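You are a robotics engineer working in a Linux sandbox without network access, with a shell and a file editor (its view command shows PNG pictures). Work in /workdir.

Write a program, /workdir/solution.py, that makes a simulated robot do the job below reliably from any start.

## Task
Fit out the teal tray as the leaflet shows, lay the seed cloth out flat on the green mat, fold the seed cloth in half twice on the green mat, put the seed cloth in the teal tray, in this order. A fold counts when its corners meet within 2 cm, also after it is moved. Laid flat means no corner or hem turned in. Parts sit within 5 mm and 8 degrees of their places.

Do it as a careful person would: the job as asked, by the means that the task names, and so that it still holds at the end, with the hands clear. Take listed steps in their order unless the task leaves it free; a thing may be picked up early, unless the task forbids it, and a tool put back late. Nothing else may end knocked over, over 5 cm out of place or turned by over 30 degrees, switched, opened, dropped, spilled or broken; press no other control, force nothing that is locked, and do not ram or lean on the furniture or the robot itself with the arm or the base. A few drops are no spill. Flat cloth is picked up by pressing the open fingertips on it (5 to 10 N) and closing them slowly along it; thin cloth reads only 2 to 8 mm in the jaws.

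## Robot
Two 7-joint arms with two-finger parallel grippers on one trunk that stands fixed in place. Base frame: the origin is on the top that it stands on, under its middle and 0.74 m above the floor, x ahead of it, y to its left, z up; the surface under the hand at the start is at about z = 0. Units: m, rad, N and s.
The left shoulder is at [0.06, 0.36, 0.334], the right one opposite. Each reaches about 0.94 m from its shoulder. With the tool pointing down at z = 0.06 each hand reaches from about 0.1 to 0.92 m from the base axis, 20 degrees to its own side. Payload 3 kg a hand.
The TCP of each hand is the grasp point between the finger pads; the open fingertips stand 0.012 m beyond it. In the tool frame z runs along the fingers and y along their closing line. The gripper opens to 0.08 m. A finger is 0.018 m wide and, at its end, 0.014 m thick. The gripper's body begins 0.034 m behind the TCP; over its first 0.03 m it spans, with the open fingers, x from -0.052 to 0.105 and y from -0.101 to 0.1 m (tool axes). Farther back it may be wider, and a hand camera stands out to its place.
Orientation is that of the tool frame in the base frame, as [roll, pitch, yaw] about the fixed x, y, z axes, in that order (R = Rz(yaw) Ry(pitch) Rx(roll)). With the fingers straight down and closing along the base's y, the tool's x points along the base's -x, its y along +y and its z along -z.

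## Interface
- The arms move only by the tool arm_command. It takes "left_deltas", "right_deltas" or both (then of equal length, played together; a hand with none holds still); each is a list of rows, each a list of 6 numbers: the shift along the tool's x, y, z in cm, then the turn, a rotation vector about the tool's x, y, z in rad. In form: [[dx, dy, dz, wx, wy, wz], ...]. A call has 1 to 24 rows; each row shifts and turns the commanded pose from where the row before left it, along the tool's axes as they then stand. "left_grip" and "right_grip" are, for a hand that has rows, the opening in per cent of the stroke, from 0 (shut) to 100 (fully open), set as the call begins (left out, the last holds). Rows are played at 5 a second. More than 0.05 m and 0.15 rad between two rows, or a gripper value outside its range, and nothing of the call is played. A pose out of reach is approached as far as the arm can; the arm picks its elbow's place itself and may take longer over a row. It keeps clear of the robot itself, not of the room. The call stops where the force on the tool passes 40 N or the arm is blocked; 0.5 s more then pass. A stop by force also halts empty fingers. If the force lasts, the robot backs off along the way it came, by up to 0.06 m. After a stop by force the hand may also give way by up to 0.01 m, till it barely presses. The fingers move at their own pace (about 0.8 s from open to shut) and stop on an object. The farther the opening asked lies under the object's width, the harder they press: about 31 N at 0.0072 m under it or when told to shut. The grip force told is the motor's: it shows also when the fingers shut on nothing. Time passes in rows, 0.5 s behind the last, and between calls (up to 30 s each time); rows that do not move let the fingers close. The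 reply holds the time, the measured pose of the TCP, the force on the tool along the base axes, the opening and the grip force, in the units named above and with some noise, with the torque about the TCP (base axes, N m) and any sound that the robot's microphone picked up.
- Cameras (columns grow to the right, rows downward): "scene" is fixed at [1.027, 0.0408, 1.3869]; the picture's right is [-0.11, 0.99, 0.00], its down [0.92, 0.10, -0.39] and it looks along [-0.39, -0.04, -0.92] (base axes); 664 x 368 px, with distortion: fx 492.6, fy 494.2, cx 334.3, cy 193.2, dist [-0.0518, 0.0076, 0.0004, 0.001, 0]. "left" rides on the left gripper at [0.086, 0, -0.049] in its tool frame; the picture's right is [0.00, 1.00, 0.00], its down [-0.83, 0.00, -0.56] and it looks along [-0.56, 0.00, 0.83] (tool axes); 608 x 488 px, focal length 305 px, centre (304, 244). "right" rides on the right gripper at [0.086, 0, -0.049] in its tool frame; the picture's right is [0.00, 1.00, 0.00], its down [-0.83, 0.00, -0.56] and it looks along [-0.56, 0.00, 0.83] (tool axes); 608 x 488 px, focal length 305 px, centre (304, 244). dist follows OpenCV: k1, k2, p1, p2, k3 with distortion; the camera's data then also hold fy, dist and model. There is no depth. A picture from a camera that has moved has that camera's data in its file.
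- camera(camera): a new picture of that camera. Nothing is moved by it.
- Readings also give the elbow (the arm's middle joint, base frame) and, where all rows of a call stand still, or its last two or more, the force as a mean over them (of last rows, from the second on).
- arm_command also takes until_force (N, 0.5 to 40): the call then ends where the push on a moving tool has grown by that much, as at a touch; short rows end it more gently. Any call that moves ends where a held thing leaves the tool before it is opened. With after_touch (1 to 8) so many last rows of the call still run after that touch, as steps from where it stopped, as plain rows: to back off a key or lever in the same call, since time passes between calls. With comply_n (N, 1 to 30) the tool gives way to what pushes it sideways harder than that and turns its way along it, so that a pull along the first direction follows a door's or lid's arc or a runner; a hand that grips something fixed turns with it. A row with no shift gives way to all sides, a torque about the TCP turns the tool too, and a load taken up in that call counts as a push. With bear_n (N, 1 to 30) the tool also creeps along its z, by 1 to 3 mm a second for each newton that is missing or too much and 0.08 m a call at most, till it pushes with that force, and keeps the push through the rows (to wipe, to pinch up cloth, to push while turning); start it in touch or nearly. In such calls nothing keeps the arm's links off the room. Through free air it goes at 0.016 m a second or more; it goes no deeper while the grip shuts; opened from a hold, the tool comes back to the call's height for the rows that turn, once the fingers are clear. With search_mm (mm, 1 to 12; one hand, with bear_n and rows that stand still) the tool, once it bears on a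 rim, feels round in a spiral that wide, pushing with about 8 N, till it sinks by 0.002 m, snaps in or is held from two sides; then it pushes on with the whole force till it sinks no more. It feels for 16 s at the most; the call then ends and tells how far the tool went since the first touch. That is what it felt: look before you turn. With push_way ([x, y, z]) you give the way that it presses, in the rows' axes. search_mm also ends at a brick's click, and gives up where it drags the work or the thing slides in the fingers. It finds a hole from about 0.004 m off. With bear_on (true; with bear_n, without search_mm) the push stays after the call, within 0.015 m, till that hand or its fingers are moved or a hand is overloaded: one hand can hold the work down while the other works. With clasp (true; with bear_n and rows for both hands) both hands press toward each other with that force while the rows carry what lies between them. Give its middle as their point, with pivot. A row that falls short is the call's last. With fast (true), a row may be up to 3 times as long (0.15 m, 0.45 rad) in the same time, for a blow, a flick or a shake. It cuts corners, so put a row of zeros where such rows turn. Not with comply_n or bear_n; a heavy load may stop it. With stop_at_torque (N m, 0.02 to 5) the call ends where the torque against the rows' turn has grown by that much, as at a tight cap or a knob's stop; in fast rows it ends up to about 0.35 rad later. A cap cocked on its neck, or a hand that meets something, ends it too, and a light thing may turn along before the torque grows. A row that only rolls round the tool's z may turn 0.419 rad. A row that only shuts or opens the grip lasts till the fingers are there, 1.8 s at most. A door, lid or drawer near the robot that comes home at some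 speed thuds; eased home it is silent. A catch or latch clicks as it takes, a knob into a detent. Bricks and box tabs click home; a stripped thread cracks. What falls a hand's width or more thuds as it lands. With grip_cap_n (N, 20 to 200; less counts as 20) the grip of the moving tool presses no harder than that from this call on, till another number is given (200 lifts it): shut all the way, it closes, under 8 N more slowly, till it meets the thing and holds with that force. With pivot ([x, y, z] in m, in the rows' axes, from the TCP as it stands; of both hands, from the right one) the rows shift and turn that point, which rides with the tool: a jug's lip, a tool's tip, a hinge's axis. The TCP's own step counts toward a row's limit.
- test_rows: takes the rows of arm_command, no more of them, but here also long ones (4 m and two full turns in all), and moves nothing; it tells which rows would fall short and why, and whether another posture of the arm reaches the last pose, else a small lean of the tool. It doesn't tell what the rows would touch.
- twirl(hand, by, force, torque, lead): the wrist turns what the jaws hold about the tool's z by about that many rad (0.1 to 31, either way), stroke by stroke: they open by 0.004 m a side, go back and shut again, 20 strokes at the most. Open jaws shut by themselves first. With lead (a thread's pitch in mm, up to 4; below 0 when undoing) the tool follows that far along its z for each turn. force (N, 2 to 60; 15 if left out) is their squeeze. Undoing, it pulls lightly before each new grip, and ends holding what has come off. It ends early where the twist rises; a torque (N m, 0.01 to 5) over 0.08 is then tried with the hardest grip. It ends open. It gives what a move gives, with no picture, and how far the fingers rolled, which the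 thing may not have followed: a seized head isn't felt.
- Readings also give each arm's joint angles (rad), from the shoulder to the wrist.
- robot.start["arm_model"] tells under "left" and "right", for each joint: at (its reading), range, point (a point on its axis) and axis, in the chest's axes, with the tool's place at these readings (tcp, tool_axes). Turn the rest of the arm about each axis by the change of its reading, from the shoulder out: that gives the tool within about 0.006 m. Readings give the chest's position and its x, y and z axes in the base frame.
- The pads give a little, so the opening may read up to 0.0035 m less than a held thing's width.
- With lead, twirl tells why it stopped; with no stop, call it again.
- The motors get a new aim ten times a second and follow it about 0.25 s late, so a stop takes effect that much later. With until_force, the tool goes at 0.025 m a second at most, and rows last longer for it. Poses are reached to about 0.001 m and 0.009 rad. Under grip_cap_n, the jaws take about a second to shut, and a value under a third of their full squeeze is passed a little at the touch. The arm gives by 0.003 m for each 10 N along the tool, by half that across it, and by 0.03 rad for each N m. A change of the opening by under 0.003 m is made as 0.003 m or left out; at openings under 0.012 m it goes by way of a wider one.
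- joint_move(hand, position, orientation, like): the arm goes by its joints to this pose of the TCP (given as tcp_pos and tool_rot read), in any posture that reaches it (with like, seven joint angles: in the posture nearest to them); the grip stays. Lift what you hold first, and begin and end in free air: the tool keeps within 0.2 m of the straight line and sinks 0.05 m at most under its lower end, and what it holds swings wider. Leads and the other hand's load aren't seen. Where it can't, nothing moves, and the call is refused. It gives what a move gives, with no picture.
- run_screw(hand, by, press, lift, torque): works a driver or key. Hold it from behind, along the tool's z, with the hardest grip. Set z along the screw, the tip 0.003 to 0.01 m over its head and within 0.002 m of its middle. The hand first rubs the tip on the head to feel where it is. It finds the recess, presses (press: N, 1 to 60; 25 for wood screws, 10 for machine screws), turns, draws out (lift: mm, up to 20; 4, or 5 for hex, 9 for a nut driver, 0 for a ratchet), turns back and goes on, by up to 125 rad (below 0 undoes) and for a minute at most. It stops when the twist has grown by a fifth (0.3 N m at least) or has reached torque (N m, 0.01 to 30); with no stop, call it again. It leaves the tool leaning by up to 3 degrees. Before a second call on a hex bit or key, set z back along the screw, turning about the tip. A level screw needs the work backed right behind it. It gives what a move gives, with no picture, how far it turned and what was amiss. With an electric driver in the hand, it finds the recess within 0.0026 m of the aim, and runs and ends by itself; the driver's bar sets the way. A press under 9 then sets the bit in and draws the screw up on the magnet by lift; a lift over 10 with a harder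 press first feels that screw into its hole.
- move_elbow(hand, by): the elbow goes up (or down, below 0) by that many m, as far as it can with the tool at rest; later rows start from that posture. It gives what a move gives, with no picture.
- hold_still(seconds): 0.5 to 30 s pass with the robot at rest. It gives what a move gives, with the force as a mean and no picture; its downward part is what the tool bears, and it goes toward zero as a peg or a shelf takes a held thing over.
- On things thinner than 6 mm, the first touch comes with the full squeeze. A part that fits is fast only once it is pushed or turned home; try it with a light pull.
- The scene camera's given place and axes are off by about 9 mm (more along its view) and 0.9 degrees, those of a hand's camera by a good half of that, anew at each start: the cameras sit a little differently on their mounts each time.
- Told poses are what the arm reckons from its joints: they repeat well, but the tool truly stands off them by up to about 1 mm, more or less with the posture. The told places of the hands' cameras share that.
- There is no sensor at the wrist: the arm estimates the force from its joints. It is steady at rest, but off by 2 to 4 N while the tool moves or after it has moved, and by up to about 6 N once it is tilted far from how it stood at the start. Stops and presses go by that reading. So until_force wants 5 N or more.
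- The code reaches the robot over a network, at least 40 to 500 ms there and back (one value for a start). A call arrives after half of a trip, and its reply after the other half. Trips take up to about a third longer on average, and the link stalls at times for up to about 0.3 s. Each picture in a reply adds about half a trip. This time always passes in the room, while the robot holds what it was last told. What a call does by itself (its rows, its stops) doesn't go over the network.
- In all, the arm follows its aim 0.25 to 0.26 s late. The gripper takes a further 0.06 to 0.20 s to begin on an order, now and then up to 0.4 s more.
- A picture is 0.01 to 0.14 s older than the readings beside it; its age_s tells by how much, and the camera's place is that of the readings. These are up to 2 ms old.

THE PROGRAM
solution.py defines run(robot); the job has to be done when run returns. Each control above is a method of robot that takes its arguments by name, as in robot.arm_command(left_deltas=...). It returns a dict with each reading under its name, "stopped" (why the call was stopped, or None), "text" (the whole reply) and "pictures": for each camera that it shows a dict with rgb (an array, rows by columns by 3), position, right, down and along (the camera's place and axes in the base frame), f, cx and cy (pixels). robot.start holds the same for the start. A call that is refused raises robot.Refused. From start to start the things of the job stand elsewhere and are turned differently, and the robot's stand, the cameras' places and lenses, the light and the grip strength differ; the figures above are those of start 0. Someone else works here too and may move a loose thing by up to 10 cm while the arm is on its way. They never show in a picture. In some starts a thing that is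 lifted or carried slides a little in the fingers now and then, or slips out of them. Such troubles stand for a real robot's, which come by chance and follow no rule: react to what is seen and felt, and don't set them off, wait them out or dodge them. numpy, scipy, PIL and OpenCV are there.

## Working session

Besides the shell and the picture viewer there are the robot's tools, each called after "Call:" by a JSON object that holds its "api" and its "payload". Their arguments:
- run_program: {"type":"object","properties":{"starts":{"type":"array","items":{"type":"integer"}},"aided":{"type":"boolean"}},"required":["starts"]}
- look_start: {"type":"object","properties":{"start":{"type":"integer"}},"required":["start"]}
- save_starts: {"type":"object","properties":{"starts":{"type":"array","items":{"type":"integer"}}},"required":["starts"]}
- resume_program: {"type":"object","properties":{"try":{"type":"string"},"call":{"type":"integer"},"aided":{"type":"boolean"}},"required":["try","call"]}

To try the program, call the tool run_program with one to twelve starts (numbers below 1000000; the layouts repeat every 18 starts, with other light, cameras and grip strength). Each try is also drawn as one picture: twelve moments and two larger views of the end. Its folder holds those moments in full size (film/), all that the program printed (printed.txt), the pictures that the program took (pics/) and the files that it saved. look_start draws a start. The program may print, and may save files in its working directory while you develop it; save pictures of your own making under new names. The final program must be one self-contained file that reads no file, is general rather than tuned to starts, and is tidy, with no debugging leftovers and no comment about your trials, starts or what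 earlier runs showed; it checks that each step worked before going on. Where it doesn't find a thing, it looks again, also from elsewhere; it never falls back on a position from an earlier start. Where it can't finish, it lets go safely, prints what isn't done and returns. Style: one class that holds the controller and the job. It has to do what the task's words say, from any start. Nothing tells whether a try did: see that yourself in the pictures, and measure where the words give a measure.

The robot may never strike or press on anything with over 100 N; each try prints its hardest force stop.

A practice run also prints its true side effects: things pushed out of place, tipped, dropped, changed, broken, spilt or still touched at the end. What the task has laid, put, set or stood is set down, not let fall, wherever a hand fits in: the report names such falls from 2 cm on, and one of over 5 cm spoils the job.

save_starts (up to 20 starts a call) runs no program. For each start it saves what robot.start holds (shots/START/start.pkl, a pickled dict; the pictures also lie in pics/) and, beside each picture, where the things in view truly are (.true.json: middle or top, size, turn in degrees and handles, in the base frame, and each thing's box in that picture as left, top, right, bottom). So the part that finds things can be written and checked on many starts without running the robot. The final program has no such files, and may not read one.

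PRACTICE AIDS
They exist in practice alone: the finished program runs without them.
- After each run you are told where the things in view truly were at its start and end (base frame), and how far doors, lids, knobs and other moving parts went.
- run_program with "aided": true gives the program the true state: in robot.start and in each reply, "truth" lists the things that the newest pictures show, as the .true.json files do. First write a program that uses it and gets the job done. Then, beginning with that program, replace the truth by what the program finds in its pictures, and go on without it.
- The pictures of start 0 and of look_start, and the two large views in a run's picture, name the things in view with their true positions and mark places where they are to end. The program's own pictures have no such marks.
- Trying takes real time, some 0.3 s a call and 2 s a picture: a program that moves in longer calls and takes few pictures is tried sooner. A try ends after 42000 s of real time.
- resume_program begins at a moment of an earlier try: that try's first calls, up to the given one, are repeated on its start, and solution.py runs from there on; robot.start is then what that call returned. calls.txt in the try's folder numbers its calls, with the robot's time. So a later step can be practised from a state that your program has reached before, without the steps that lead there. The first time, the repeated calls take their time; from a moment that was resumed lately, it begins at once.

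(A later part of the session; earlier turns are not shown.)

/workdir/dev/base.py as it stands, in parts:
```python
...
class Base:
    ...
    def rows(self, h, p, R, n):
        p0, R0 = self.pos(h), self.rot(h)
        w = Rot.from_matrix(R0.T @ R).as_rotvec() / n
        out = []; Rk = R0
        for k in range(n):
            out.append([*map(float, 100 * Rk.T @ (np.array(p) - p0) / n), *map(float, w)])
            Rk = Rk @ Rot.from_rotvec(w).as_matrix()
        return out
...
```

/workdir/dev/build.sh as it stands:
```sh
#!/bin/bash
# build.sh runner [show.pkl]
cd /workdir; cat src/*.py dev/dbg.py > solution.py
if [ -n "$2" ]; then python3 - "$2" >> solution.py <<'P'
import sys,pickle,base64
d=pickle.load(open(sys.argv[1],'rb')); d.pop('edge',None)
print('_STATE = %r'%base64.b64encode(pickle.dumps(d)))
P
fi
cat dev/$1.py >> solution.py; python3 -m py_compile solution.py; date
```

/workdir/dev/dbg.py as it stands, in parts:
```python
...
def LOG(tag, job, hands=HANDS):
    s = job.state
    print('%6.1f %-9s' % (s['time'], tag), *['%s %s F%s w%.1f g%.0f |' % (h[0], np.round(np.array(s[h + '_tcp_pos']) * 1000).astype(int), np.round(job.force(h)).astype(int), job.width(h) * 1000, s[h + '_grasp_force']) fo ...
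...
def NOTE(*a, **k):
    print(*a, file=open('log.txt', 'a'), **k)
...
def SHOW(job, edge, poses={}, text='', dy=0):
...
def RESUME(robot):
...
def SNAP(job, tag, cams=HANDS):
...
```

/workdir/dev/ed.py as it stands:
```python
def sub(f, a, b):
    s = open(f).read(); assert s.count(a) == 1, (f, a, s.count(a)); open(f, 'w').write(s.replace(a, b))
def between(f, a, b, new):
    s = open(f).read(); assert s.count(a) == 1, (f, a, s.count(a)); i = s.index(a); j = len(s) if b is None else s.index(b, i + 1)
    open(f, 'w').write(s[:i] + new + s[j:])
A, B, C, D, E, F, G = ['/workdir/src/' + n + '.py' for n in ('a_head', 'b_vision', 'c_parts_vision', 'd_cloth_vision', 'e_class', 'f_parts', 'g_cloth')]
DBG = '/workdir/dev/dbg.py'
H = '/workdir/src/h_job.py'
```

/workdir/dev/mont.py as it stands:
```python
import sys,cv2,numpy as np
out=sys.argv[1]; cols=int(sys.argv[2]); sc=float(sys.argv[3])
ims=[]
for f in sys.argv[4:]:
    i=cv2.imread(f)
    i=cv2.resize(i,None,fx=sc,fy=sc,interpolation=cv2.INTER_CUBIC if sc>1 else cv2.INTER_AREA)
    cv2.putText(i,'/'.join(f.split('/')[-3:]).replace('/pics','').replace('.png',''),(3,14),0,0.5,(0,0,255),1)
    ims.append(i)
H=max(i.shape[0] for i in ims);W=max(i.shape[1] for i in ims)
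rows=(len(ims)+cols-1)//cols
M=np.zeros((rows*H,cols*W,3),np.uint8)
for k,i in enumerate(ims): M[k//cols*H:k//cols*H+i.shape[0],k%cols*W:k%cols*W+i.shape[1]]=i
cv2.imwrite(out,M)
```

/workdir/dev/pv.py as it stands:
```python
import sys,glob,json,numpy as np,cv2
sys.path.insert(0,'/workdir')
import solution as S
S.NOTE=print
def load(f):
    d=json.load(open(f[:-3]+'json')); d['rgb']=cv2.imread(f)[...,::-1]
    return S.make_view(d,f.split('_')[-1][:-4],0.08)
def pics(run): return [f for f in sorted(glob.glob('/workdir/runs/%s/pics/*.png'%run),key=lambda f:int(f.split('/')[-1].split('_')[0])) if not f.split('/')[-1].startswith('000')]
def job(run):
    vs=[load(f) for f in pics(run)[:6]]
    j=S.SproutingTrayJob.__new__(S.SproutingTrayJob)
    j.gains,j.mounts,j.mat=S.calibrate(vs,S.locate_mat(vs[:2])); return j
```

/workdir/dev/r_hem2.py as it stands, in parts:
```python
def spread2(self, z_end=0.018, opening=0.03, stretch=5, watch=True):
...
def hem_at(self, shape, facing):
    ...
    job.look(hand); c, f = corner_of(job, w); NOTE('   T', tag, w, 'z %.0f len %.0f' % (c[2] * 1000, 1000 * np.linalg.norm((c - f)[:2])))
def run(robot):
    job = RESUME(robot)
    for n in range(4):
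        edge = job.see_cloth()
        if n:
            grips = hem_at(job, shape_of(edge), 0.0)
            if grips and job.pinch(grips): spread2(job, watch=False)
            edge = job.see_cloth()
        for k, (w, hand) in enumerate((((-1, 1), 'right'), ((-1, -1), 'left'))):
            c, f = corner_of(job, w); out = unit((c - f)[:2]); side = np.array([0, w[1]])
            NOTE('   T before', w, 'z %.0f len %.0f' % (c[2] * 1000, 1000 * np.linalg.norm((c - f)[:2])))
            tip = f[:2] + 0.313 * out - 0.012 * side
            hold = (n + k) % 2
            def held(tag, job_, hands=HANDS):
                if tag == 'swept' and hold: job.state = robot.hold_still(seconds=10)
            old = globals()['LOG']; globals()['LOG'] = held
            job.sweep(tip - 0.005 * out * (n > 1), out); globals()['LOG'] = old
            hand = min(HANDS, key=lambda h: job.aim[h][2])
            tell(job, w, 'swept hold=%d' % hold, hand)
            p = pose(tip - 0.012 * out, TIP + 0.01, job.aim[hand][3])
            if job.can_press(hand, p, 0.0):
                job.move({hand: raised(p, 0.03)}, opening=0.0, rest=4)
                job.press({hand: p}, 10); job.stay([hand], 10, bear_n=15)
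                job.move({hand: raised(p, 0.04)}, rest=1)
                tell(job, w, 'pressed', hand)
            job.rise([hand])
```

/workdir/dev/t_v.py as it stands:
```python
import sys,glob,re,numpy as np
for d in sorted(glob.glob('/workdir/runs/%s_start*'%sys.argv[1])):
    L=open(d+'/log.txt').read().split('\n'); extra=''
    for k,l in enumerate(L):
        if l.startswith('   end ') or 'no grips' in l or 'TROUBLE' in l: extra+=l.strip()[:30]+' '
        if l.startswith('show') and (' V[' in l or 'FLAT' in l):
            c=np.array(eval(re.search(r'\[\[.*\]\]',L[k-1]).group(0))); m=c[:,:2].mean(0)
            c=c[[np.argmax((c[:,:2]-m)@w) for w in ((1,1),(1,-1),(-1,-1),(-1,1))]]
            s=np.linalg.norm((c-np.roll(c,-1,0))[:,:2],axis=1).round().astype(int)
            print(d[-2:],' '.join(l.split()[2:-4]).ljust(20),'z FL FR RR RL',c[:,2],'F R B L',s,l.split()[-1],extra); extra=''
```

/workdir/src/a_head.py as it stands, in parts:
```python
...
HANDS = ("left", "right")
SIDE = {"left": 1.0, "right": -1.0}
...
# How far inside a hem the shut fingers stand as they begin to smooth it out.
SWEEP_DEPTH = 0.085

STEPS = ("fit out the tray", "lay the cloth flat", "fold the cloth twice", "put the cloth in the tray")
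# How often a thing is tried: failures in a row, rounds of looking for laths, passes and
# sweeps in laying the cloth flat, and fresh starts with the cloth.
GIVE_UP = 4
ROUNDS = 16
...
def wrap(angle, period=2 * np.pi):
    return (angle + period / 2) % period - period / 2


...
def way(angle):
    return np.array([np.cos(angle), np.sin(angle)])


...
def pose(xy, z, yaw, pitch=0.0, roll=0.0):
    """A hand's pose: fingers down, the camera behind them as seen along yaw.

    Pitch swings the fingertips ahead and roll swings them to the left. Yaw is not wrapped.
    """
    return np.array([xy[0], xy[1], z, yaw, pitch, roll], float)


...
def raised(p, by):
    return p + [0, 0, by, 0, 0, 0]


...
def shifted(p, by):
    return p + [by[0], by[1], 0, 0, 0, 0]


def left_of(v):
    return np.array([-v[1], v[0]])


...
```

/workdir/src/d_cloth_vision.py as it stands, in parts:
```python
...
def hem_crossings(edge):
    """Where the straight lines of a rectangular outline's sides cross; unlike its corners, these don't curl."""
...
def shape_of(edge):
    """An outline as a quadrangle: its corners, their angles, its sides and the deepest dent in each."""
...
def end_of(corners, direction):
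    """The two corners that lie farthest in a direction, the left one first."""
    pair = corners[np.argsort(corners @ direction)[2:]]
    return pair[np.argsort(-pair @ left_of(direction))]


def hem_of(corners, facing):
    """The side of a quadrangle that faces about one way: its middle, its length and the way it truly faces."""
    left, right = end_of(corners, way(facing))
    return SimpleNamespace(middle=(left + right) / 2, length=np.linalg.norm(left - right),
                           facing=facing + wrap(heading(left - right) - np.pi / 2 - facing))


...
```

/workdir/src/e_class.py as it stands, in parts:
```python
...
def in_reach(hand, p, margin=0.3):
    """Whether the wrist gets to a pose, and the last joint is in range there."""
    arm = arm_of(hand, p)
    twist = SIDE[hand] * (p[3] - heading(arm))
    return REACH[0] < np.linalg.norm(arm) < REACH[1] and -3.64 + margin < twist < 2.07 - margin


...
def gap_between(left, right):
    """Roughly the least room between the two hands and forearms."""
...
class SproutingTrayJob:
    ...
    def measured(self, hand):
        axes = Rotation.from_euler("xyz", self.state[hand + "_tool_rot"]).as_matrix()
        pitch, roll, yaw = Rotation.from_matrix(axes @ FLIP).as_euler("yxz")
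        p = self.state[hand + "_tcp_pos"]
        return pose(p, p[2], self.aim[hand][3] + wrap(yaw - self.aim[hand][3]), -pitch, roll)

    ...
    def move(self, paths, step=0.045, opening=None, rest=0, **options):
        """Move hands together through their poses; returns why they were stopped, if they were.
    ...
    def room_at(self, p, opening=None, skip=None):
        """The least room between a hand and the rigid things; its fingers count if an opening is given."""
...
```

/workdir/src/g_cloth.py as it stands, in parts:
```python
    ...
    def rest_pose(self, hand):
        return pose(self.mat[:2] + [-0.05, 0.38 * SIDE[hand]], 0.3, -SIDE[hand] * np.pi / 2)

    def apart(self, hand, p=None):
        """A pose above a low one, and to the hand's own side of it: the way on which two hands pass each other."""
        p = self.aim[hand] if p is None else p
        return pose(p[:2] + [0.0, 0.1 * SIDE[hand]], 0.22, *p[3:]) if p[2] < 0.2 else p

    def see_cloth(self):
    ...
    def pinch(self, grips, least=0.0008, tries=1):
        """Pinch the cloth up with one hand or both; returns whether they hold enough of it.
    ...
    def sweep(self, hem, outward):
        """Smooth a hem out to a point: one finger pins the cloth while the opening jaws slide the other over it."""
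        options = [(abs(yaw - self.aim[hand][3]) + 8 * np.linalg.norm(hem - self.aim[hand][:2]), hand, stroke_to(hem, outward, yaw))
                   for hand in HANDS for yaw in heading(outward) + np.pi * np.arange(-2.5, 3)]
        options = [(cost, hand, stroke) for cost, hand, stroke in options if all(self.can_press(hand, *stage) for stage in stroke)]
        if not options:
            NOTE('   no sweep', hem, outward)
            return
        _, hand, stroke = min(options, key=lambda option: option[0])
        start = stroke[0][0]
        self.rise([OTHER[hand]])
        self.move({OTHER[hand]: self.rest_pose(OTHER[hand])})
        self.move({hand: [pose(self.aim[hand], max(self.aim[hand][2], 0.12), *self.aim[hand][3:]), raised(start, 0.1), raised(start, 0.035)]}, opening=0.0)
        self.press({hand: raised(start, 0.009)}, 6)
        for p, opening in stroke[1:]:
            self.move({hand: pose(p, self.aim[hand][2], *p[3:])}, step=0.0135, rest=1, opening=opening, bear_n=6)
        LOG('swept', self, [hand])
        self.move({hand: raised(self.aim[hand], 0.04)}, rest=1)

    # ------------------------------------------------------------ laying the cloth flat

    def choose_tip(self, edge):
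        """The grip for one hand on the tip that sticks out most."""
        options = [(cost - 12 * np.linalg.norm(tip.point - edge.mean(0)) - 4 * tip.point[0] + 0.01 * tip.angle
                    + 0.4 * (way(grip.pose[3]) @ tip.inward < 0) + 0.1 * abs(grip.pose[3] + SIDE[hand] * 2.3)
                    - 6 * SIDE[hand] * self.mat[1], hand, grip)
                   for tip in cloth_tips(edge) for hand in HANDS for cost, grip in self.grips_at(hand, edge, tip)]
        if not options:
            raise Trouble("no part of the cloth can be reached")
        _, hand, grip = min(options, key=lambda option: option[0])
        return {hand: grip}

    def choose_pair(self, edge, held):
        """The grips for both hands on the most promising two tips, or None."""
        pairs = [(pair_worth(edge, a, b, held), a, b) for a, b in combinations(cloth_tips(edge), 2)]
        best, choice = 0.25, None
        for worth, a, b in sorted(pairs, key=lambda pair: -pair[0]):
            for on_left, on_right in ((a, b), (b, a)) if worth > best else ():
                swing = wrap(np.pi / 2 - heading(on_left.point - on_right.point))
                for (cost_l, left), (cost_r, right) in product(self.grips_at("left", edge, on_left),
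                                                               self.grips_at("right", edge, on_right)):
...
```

```bash
cd /workdir && cp -r src dev/old/src_125 && cat > /tmp/e3.py <<'EOF'
import sys; sys.path.insert(0,'/workdir/dev')
from ed import *
sub(A, '''SWEEP_DEPTH = 0.085
''', '''SWEEP_DEPTH = 0.085
# The height and the opening with which the fingers hold a hem down, and how long a crease takes to ease (s).
GLIDE_HEIGHT = 0.018
GLIDE_OPENING = 0.04
EASING_TIME = 20
''')
sub(G, '''        LOG('swept', self, [hand])
        self.move({hand: raised(self.aim[hand], 0.04)}, rest=1)
''', '''        LOG('swept', self, [hand])
        self.state = self.robot.hold_still(seconds=EASING_TIME / 2)
        self.move({hand: raised(self.aim[hand], 0.04)}, rest=1)

    def ease_corners(self, corners, facing):
        """Stroke both corners of a hem outward, and hold them down till the creases that make them curl have eased."""
        facing = hem_of(corners, facing).facing
        strokes = {}
        for hand, corner in zip(HANDS, sorted(end_of(corners, way(facing)), key=lambda corner: -corner[1])):
            aside = SIDE[hand] * np.sign(np.cos(facing)) * left_of(way(facing))
            yaw = wrap(facing + SIDE[hand] * np.pi / 2) - SIDE[hand] * np.pi / 2
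            end = pose(corner - 0.005 * way(facing) - (GLIDE_OPENING / 2 + 0.011) * aside, GLIDE_HEIGHT, yaw, 0.15)
            start = shifted(end, -0.04 * way(facing) - 0.012 * aside)
            if all(in_reach(hand, p) and self.room_at(p, GLIDE_OPENING) > 0.003 for p in (start, end)):
                strokes[hand] = [self.apart(hand, start), raised(start, 0.1), raised(start, 0.03), raised(start, 0.004), end]
        together = len(strokes) == 2 and gap_between(*(strokes[hand][1] for hand in HANDS)) > 0.012
        for hands in [HANDS] if together else [[hand] for hand in strokes]:
            self.move({hand: [self.apart(hand)] + (strokes[hand][:3] if hand in hands else [self.rest_pose(hand)] * 3)
                       for hand in HANDS}, opening=GLIDE_OPENING, rest=1)
            self.move({hand: strokes[hand][3:] for hand in hands}, step=0.006, rest=1)
            LOG('eased', self)
            self.state = self.robot.hold_still(seconds=EASING_TIME)
            self.move({hand: raised(self.aim[hand], 0.1) for hand in hands}, step=0.025)
''')
EOF
python3 /tmp/e3.py; python3 - <<'EOF'
s=open('dev/r_hem.py').read(); s=s[:s.index('def run(robot)')]
s+='''
def run(robot):
    job = RESUME(robot)
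    edge = job.see_cloth()
    for facing in (None, 0.0, np.pi / 2, np.pi, -np.pi / 2):
        if facing is not None:
            grips = hem_at(job, shape_of(edge), facing)
            if grips and job.pinch(grips): spread2(job, watch=False)
            else: NOTE('no grips')
            edge = job.see_cloth()
        SHOW(job, edge, {}, 'V[%s]' % (facing and round(facing, 1)))
        for f in (np.pi, 0.0): job.ease_corners(hem_crossings(edge), f)
        edge = job.see_cloth()
        SHOW(job, edge, {}, 'V[eased]')
'''
open('dev/r_hem2.py','w').write(s)
EOF
dev/build.sh r_hem2 $(ls runs/124_start70/show_*.pkl | tail -1)
```

```text
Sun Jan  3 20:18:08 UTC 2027
```

Call:
{"api": "resume_program", "payload": {"try": "124_start70", "call": 213, "aided": true}}

```text
start 70: the program ran to its end; ended at 762 s after 136 calls; force stops 0; side effects: none; picture: runs/126_start70/film.png
truly, at the start (base frame, m): teal tray middle [0.529, 0.32, 0.016], turned 88.0 degrees; bamboo lath middle [0.556, -0.466, 0.01], turned 117.0 degrees; bamboo lath middle [0.544, -0.342, 0.022], turned 88.0 degrees; bamboo lath middle [0.546, -0.288, 0.022], turned 88.0 degrees; bamboo lath middle [0.548, -0.234, 0.022], turned 88.0 degrees; white seed label middle [0.377, -0.28, 0.049], turned 88.0 degrees; seed cloth middle [0.512, 0.004, 0.025], its own corners [[0.61, 0.024, 0.013], [0.527, 0.016, 0.001], [0.417, 0.003, 0.001], [0.543, -0.028, 0.033]], 14% lying open; teal tray top [0.536, 0.32, 0.016], turned 88.0 degrees; parts board middle [0.515, -0.314, 0.014], turned 88.0 degrees
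truly, at the end (base frame, m): teal tray middle [0.529, 0.32, 0.016], turned 88.0 degrees; bamboo lath middle [0.556, -0.466, 0.01], turned 117.0 degrees; bamboo lath middle [0.544, -0.342, 0.022], turned 88.0 degrees; bamboo lath middle [0.546, -0.288, 0.022], turned 88.0 degrees; bamboo lath middle [0.548, -0.234, 0.022], turned 88.0 degrees; white seed label middle [0.377, -0.28, 0.049], turned 88.0 degrees; seed cloth middle [0.533, -0.001, 0.002], its own corners [[0.371, 0.151, 0.002], [0.384, -0.15, 0.018], [0.692, -0.158, 0.001], [0.683, 0.159, 0.012]], 99% lying open; green mat top [0.51, 0.005, 0.0], turned 90.0 degrees; teal tray top [0.536, 0.32, 0.016], turned 88.0 degrees; parts board middle [0.515, -0.314, 0.014], turned 88.0 degrees; leaflet middle [0.188, -0.021, 0.133], turned 94.0 degrees
```

```bash
cd /workdir && d=$(ls -d runs/* | sort | tail -1); echo $d; python3 dev/t_v.py 126; grep " eased  \|SHORT\|FORCE\|ELBOW" $d/log.txt | cut -c1-120; python3 dev/mont.py v/a.png 5 0.7 $d/show_*.png
```

```text
runs/126_start70
70 V[None]              z FL FR RR RL [ 1  1 16 17] F R B L [316 306 312 299] 0.96 
70 V[eased]             z FL FR RR RL [ 1  1  8 16] F R B L [316 311 313 308] 0.99 
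70 V[0.0]               z FL FR RR RL [ 1  1 16 16] F R B L [313 300 316 306] 1.00 end -0.105 lean 0.00 
70 V[eased]             z FL FR RR RL [ 1  1 14  9] F R B L [313 308 316 314] 1.00 
70 V[1.6]               z FL FR RR RL [ 1  5 17 15] F R B L [312 300 314 310] 0.97 end -0.105 lean 0.00 
70 V[eased]             z FL FR RR RL [ 1  5 14  5] F R B L [313 310 313 315] 0.98 
70 V[3.1]               z FL FR RR RL [ 1  5 14  5] F R B L [313 310 313 315] 0.98 no grips 
70 V[eased]             z FL FR RR RL [ 1  5 14  4] F R B L [313 310 313 315] 0.98 
70 V[-1.6]              z FL FR RR RL [12  1 22  4] F R B L [317 299 298 311] 0.98 end -0.105 lean 0.00 
70 V[eased]             z FL FR RR RL [12  1 18  2] F R B L [317 308 301 312] 0.99 
 312.0 eased     l [385 132  19] F[1 0 1] w40.0 g0 | r [ 384 -121   19] F[2 0 0] w40.0 g0 |  rt11
 345.9 eased     l [684 136  20] F[ 0 -1  0] w40.0 g0 | r [ 684 -118   19] F[0 1 2] w40.0 g0 |  rt67
 415.6 eased     l [381 134  18] F[ 1 -2  0] w40.0 g0 | r [ 383 -121   18] F[1 0 2] w40.0 g0 |  rt214
 449.2 eased     l [686 126  19] F[ 1 -2  0] w40.0 g0 | r [ 683 -125   19] F[-1  1  1] w40.0 g0 |  rt271
 522.2 eased     l [386 156  18] F[ 1 -1  0] w40.0 g0 | r [384 -97  18] F[1 0 0] w40.0 g0 |  rt429
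 555.9 eased     l [685 149  19] F[-1 -1  0] w40.0 g0 | r [ 682 -102   19] F[1 0 1] w40.0 g0 |  rt488
 592.2 eased     l [380 156  18] F[-1 -3 -1] w40.0 g0 | r [380 -99  19] F[1 1 2] w40.0 g0 |  rt543
 625.7 eased     l [684 148  19] F[ 0 -1  1] w40.0 g0 | r [ 682 -102   19] F[2 1 1] w40.0 g0 |  rt599
 699.9 eased     l [378 123  19] F[ 1 -2  1] w40.0 g0 | r [ 385 -127   18] F[1 1 0] w39.6 g0 |  rt747
 735.2 eased     l [685 127  18] F[-1 -2 -1] w40.0 g0 | r [ 689 -127   18] F[0 2 0] w39.6 g0 |  rt804
```

View /workdir/v/a.png

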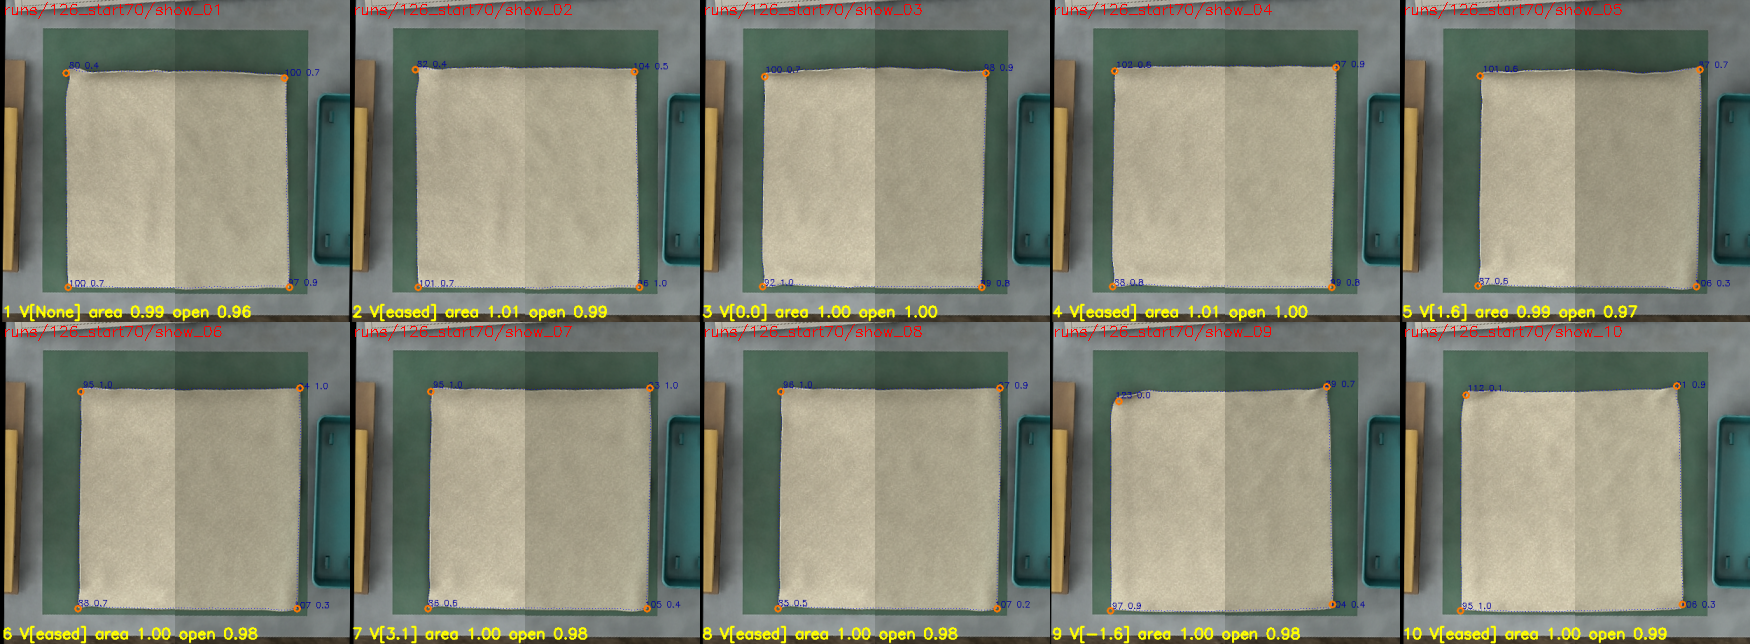

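```bash
cd /workdir && cat > /tmp/e4.py <<'EOF'
import sys; sys.path.insert(0,'/workdir/dev')
from ed import *
sub(A, "GLIDE_HEIGHT = 0.018", "GLIDE_HEIGHT = 0.0148")
sub(G, '''            end = pose(corner - 0.005 * way(facing) - (GLIDE_OPENING / 2 + 0.011) * aside, GLIDE_HEIGHT, yaw, 0.15)
            start = shifted(end, -0.04 * way(facing) - 0.012 * aside)
            if all(in_reach(hand, p) and self.room_at(p, GLIDE_OPENING) > 0.003 for p in (start, end)):
                strokes[hand] = [self.apart(hand, start), raised(start, 0.1), raised(start, 0.03), raised(start, 0.004), end]
''', '''            for pitch in (0.15, 0.07, 0.0):
                end = pose(corner - 0.005 * way(facing) - (GLIDE_OPENING / 2 + 0.011) * aside, GLIDE_HEIGHT + 0.003, yaw, pitch)
                start = shifted(end, -0.04 * way(facing) - 0.012 * aside)
                if all(in_reach(hand, p) and self.room_at(p, GLIDE_OPENING) > 0.003 for p in (start, end)):
                    strokes[hand] = [self.apart(hand, start), raised(start, 0.1), raised(start, 0.03), raised(start, 0.004), end]
''')
sub(G, '''            LOG('eased', self)
''', '''            for _ in range(2):
                self.move({hand: raised(self.aim[hand], 0.7 * (GLIDE_HEIGHT + 0.009 * self.aim[hand][4] - self.measured(hand)[2]))
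                           for hand in hands}, rest=1)
            LOG('eased', self)
''')
sub(G, '''            self.move({hand: raised(self.aim[hand], 0.1) for hand in hands}, step=0.025)
''', '''            LOG('eased', self); SNAP(self, 'held')
            self.move({hand: raised(self.aim[hand], 0.1) for hand in hands}, step=0.025)
''')
sub('/workdir/dev/r_hem2.py', "(None, 0.0, np.pi / 2, np.pi, -np.pi / 2)", "(None, 0.0, np.pi / 2, -np.pi / 2)")
sub('/workdir/dev/r_hem2.py', "for f in (np.pi, 0.0)", "for f in (np.pi, 0.0)[:1 + bool(facing)]")
EOF
python3 /tmp/e4.py; dev/build.sh r_hem2 $(ls runs/124_start70/show_*.pkl | tail -1)
```

```text
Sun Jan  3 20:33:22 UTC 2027
```

Call:
{"api": "resume_program", "payload": {"try": "124_start70", "call": 213, "aided": true}}

```text
start 70: the program ran to its end; ended at 636 s after 137 calls; force stops 0; side effects: none; picture: runs/127_start70/film.png
truly, at the start (base frame, m): teal tray middle [0.529, 0.32, 0.016], turned 88.0 degrees; bamboo lath middle [0.556, -0.466, 0.01], turned 117.0 degrees; bamboo lath middle [0.544, -0.342, 0.022], turned 88.0 degrees; bamboo lath middle [0.546, -0.288, 0.022], turned 88.0 degrees; bamboo lath middle [0.548, -0.234, 0.022], turned 88.0 degrees; white seed label middle [0.377, -0.28, 0.049], turned 88.0 degrees; seed cloth middle [0.512, 0.004, 0.025], its own corners [[0.61, 0.024, 0.013], [0.527, 0.016, 0.001], [0.417, 0.003, 0.001], [0.543, -0.028, 0.033]], 14% lying open; teal tray top [0.536, 0.32, 0.016], turned 88.0 degrees; parts board middle [0.515, -0.314, 0.014], turned 88.0 degrees
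truly, at the end (base frame, m): teal tray middle [0.529, 0.32, 0.016], turned 88.0 degrees; bamboo lath middle [0.556, -0.466, 0.01], turned 117.0 degrees; bamboo lath middle [0.544, -0.342, 0.022], turned 88.0 degrees; bamboo lath middle [0.546, -0.288, 0.022], turned 88.0 degrees; bamboo lath middle [0.548, -0.234, 0.022], turned 88.0 degrees; white seed label middle [0.377, -0.28, 0.049], turned 88.0 degrees; seed cloth middle [0.533, -0.008, 0.001], its own corners [[0.37, 0.143, 0.003], [0.375, -0.157, 0.001], [0.691, -0.165, 0.001], [0.684, 0.151, 0.011]], 99% lying open; green mat top [0.51, 0.005, 0.0], turned 90.0 degrees; teal tray top [0.536, 0.32, 0.016], turned 88.0 degrees; parts board middle [0.515, -0.314, 0.014], turned 88.0 degrees; leaflet middle [0.188, -0.021, 0.133], turned 94.0 degrees
```

```bash
cd /workdir && d=$(ls -d runs/* | sort | tail -1); echo $d; python3 dev/t_v.py 127; grep " eased  \|SHORT\|FORCE\|ELBOW" $d/log.txt | cut -c1-100; python3 dev/mont.py v/a.png 2 0.9 $d/snap_*.png
```

```text
runs/127_start70
70 V[None]              z FL FR RR RL [ 1  1 16 17] F R B L [316 306 312 299] 0.96 
70 V[eased]             z FL FR RR RL [ 1  1  6 14] F R B L [316 312 313 312] 0.99 
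70 V[0.0]               z FL FR RR RL [ 1  1 17 11] F R B L [315 300 316 314] 0.98 end -0.105 lean 0.00 
70 V[eased]             z FL FR RR RL [ 1  1 13  6] F R B L [315 310 316 316] 0.99 
70 V[1.6]               z FL FR RR RL [ 1  5 17  9] F R B L [314 301 311 314] 0.98 end -0.105 lean 0.00 
70 V[eased]             z FL FR RR RL [ 1  4 12  3] F R B L [315 312 312 315] 0.99 
70 V[-1.6]              z FL FR RR RL [11  1  1  9] F R B L [316 315 297 311] 0.99 end -0.105 lean 0.00 
70 V[eased]             z FL FR RR RL [11  1  1  3] F R B L [316 316 300 314] 0.99 
 313.8 eased     l [386 132  15] F[ 0 -1  1] w40.0 g0 | r [ 384 -121   16] F[ 2  0 -1] w40.0 g0 |  r
 334.3 eased     l [386 132  15] F[ 0 -1  1] w40.0 g0 | r [ 384 -121   16] F[ 2  0 -1] w40.0 g0 |  r
 385.5 eased     l [382 133  15] F[ 0 -1  1] w40.0 g0 | r [ 387 -121   15] F[2 2 1] w40.0 g0 |  rt15
 406.0 eased     l [382 133  15] F[ 0 -1  1] w40.0 g0 | r [ 387 -121   15] F[2 1 1] w40.0 g0 |  rt20
 461.7 eased     l [387 146  15] F[ 0 -2  0] w40.0 g0 | r [ 380 -105   15] F[0 0 1] w40.0 g0 |  rt31
 482.2 eased     l [387 146  15] F[ 0 -2  0] w40.0 g0 | r [ 380 -105   15] F[0 0 1] w40.0 g0 |  rt36
 497.3 eased     l [686 135  16] F[-1 -1  0] w40.0 g0 | r [ 678 -117   15] F[2 0 2] w40.0 g0 |  rt37
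 517.9 eased     l [686 135  16] F[-1 -1  0] w40.0 g0 | r [ 678 -117   15] F[2 1 2] w40.0 g0 |  rt41
 573.7 eased     l [381 114  16] F[ 0 -2  0] w40.0 g0 | r [ 382 -134   15] F[1 1 1] w40.0 g0 |  rt53
 594.2 eased     l [381 114  16] F[ 0 -2  0] w40.0 g0 | r [ 382 -134   15] F[1 1 1] w40.0 g0 |  rt57
 609.6 eased     l [684 119  15] F[ 1 -1  1] w40.0 g0 | r [ 687 -134   15] F[0 0 1] w40.0 g0 |  rt59
 630.1 eased     l [684 119  15] F[ 1 -1  1] w40.0 g0 | r [ 687 -134   15] F[0 0 1] w40.0 g0 |  rt63
```

View /workdir/v/a.png

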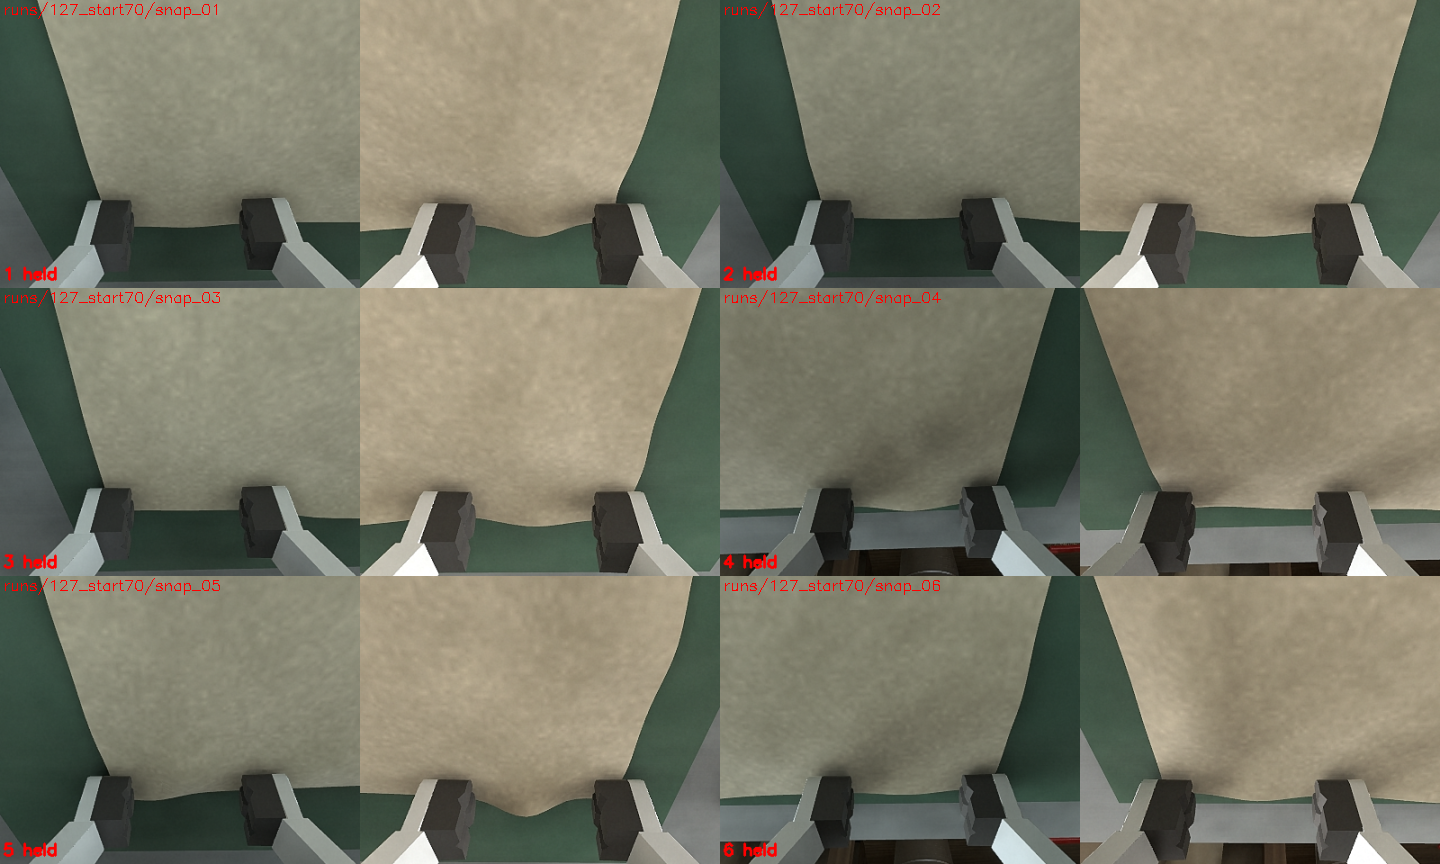

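```bash
cd /workdir && cat > /tmp/e4.py <<'EOF'
import sys; sys.path.insert(0,'/workdir/dev')
from ed import *
sub(A, "GLIDE_OPENING = 0.04", "GLIDE_OPENING = 0.0")
sub(G, "corner - 0.005 * way(facing) - (GLIDE_OPENING / 2 + 0.011) * aside", "corner - 0.007 * way(facing) - (GLIDE_OPENING / 2 + 0.013) * aside")
sub(G, '''            LOG('eased', self)
''', '''            self.move({hand: raised(self.aim[hand], -0.002) for hand in hands}, step=0.001, rest=1)
''')
sub(G, "LOG('eased', self); SNAP(self, 'held')", "LOG('eased', self)")
EOF
python3 /tmp/e4.py; dev/build.sh r_hem2 $(ls runs/124_start70/show_*.pkl | tail -1); grep "swept\|pressed" runs/125_start70/log.txt | grep -v "   T" | head -5 | cut -c1-100
```

```text
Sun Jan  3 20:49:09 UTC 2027
 320.4 pressed   l [460 386 301] F[ 0 -1  1] w80.0 g0 | r [390 151  14] F[ 0 -1  4] w0.0 g19 |  rt69
 357.5 pressed   l [673 147  14] F[-2  0  4] w44.3 g1 | r [ 674 -127   13] F[0 0 5] w44.3 g1 |  rt75
 414.8 pressed   l [460 385 299] F[ 0 -2  1] w80.0 g0 | r [388 151  14] F[1 0 6] w0.0 g20 |  rt880
 440.2 pressed   l [ 390 -140   14] F[ 0 -1  7] w0.0 g21 | r [ 460 -372  303] F[1 1 1] w0.0 g20 |  r
 456.4 pressed   l [674 135  14] F[-1  0  5] w44.1 g0 | r [ 672 -137   14] F[2 0 2] w44.0 g0 |  rt93
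```

Call:
{"api": "resume_program", "payload": {"try": "124_start70", "call": 213, "aided": true}}

```text
start 70: the program ran to its end; ended at 607 s after 130 calls; force stops 2, the hardest at 49 N; side effects: none; picture: runs/128_start70/film.png
truly, at the start (base frame, m): teal tray middle [0.529, 0.32, 0.016], turned 88.0 degrees; bamboo lath middle [0.556, -0.466, 0.01], turned 117.0 degrees; bamboo lath middle [0.544, -0.342, 0.022], turned 88.0 degrees; bamboo lath middle [0.546, -0.288, 0.022], turned 88.0 degrees; bamboo lath middle [0.548, -0.234, 0.022], turned 88.0 degrees; white seed label middle [0.377, -0.28, 0.049], turned 88.0 degrees; seed cloth middle [0.512, 0.004, 0.025], its own corners [[0.61, 0.024, 0.013], [0.527, 0.016, 0.001], [0.417, 0.003, 0.001], [0.543, -0.028, 0.033]], 14% lying open; teal tray top [0.536, 0.32, 0.016], turned 88.0 degrees; parts board middle [0.515, -0.314, 0.014], turned 88.0 degrees
truly, at the end (base frame, m): teal tray middle [0.529, 0.32, 0.016], turned 88.0 degrees; bamboo lath middle [0.556, -0.466, 0.01], turned 117.0 degrees; bamboo lath middle [0.544, -0.342, 0.022], turned 88.0 degrees; bamboo lath middle [0.546, -0.288, 0.022], turned 88.0 degrees; bamboo lath middle [0.548, -0.234, 0.022], turned 88.0 degrees; white seed label middle [0.377, -0.28, 0.049], turned 88.0 degrees; seed cloth middle [0.541, -0.002, 0.001], its own corners [[0.373, 0.144, 0.001], [0.414, -0.133, 0.001], [0.705, -0.153, 0.001], [0.685, 0.163, 0.011]], 100% lying open; green mat top [0.51, 0.005, 0.0], turned 90.0 degrees; teal tray top [0.536, 0.32, 0.016], turned 88.0 degrees; parts board middle [0.515, -0.314, 0.014], turned 88.0 degrees; leaflet middle [0.188, -0.021, 0.133], turned 94.0 degrees
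```

```bash
cd /workdir && d=$(ls -d runs/* | sort | tail -1); echo $d; python3 dev/t_v.py 128; grep " eased  \|SHORT\|FORCE\|ELBOW" $d/log.txt | cut -c1-100
```

```text
runs/128_start70
70 V[None]              z FL FR RR RL [ 1  1 16 17] F R B L [316 306 312 299] 0.96 
70 V[eased]             z FL FR RR RL [ 1  1  6 13] F R B L [316 312 314 312] 0.99 
70 V[0.0]               z FL FR RR RL [ 1  1 17 16] F R B L [314 300 316 305] 0.98 end -0.105 lean 0.00 
70 V[eased]             z FL FR RR RL [ 1  1 12  7] F R B L [314 311 316 316] 0.99 
70 V[1.6]               z FL FR RR RL [ 1  5 17 16] F R B L [314 301 312 311] 0.99 end -0.105 lean 0.00 
70 V[eased]             z FL FR RR RL [ 1  5 11  3] F R B L [314 313 312 316] 1.00 
70 V[-1.6]              z FL FR RR RL [11  1  1  4] F R B L [317 298 277 312] 1.00 end -0.105 lean 0.00 
70 V[eased]             z FL FR RR RL [11  1  1  1] F R B L [317 292 280 313] 1.00 
 335.9 eased     l [388 150  14] F[ 0 -1  3] w0.0 g20 | r [ 387 -139   14] F[0 0 3] w0.0 g20 |  rt63
 391.8 eased     l [384 154  14] F[-1 -1  6] w0.0 g19 | r [ 384 -136   14] F[2 1 5] w0.0 g18 | stopp
 401.5 SHORT left [ 0.438  0.152  0.142 -0.023  0.     0.   ] off 9 [-0.09  0.    0.58  2.63  0.    
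 451.0 eased     l [387 165  15] F[-1  0  8] w0.0 g18 | r [ 381 -121   14] F[-1 -1  5] w0.0 g18 | st
 488.3 eased     l [684 157  15] F[-2  0  4] w0.0 g18 | r [ 676 -131   14] F[2 1 4] w0.0 g18 |  rt35
 563.3 eased     l [387 130  14] F[ 0 -2  3] w0.0 g20 | r [ 398 -151   14] F[2 1 2] w0.0 g19 |  rt50
 600.7 eased     l [683 150  15] F[-1 -1  3] w0.0 g20 | r [ 701 -139   14] F[1 2 3] w0.0 g18 |  rt57
```

```bash
cd /workdir && grep " eased  .*stop" runs/128_start70/log.txt | cut -c85-220; grep SHORT runs/128_start70/log.txt | cut -c1-330; python3 dev/mkset.py 123 124 126 127 128; cat > /tmp/h.py <<'EOF'
import sys; sys.path.insert(0,'/workdir/dev')
from pv import *; import pickle
from solution import *
R=pickle.load(open('/tmp/set.pkl','rb')); rows=[]
for r in R:
    e=r['edge']; tc=np.array(r['truth']['own_corners']); sh=shape_of(e)
    for s,(near,far) in ((1,r['singles']),(-1,r['singles'][::-1])):
        w=way(s*np.pi/4); i=np.argmax(sh.corners@w); t=tc[np.argmax(tc[:,:2]@w)]
        if sh.angles[i]>122: continue
        rows.append((s,t[2]*1000,1000*((far@w).max()-(near@w).max()),r['run'],r['k']))
A=np.array([r[:3] for r in rows])
for s in (1,-1):
  for lo,hi in ((0,2.5),(2.5,6.5),(6.5,9.5),(9.5,13.5),(13.5,30)):
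    m=(A[:,1]>=lo)&(A[:,1]<hi)&(A[:,0]==s); print(s,lo,hi,m.sum(),np.percentile(A[m,2],[0,10,25,50,75,90,100]).round(1) if m.any() else '')
EOF
python3 /tmp/h.py
```

```text
w0.0 g18 | stopped (left hand): the force on the tool passed its limit at 47 N (the readings are from after the stop); th rt172
5] w0.0 g18 | stopped (left hand): the force on the tool passed its limit at 49 N (the readings are from after the stop); th rt285
 401.5 SHORT left [ 0.438  0.152  0.142 -0.023  0.     0.   ] off 9 [-0.09  0.    0.58  2.63  0.    0.51  0.46] [0.1329, 0.3211, 0.65]  || left hand out of reach, approached as far as the arm can: row 16 (row 16: the arm would meet the other arm; short by 0.009 m and 0.0 rad) left joints allow a turn about the tool's z of: [4.01
143
1 0 2.5 100 [-2.6 -1.9 -1.4 -0.7  0.3  2.8  4.8]
1 2.5 6.5 12 [0.7 0.8 1.  1.5 2.1 2.4 3.6]
1 6.5 9.5 7 [3.8 4.2 4.6 5.  5.3 5.3 5.4]
1 9.5 13.5 9 [4.6 4.7 4.9 5.6 6.9 7.2 7.7]
1 13.5 30 5 [5.7 6.2 7.  8.7 8.9 9.  9. ]
-1 0 2.5 84 [-2.  -0.6 -0.   0.7  1.5  1.9  3.2]
-1 2.5 6.5 20 [0.1 0.4 1.  2.5 4.5 5.7 6.1]
-1 6.5 9.5 15 [-31.1   0.    0.1   2.2   3.2   3.3   3.9]
-1 9.5 13.5 7 [4.3 4.7 5.1 5.2 5.8 6.3 7. ]
-1 13.5 30 7 [5.1 5.7 6.4 7.6 8.1 8.5 8.6]
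```

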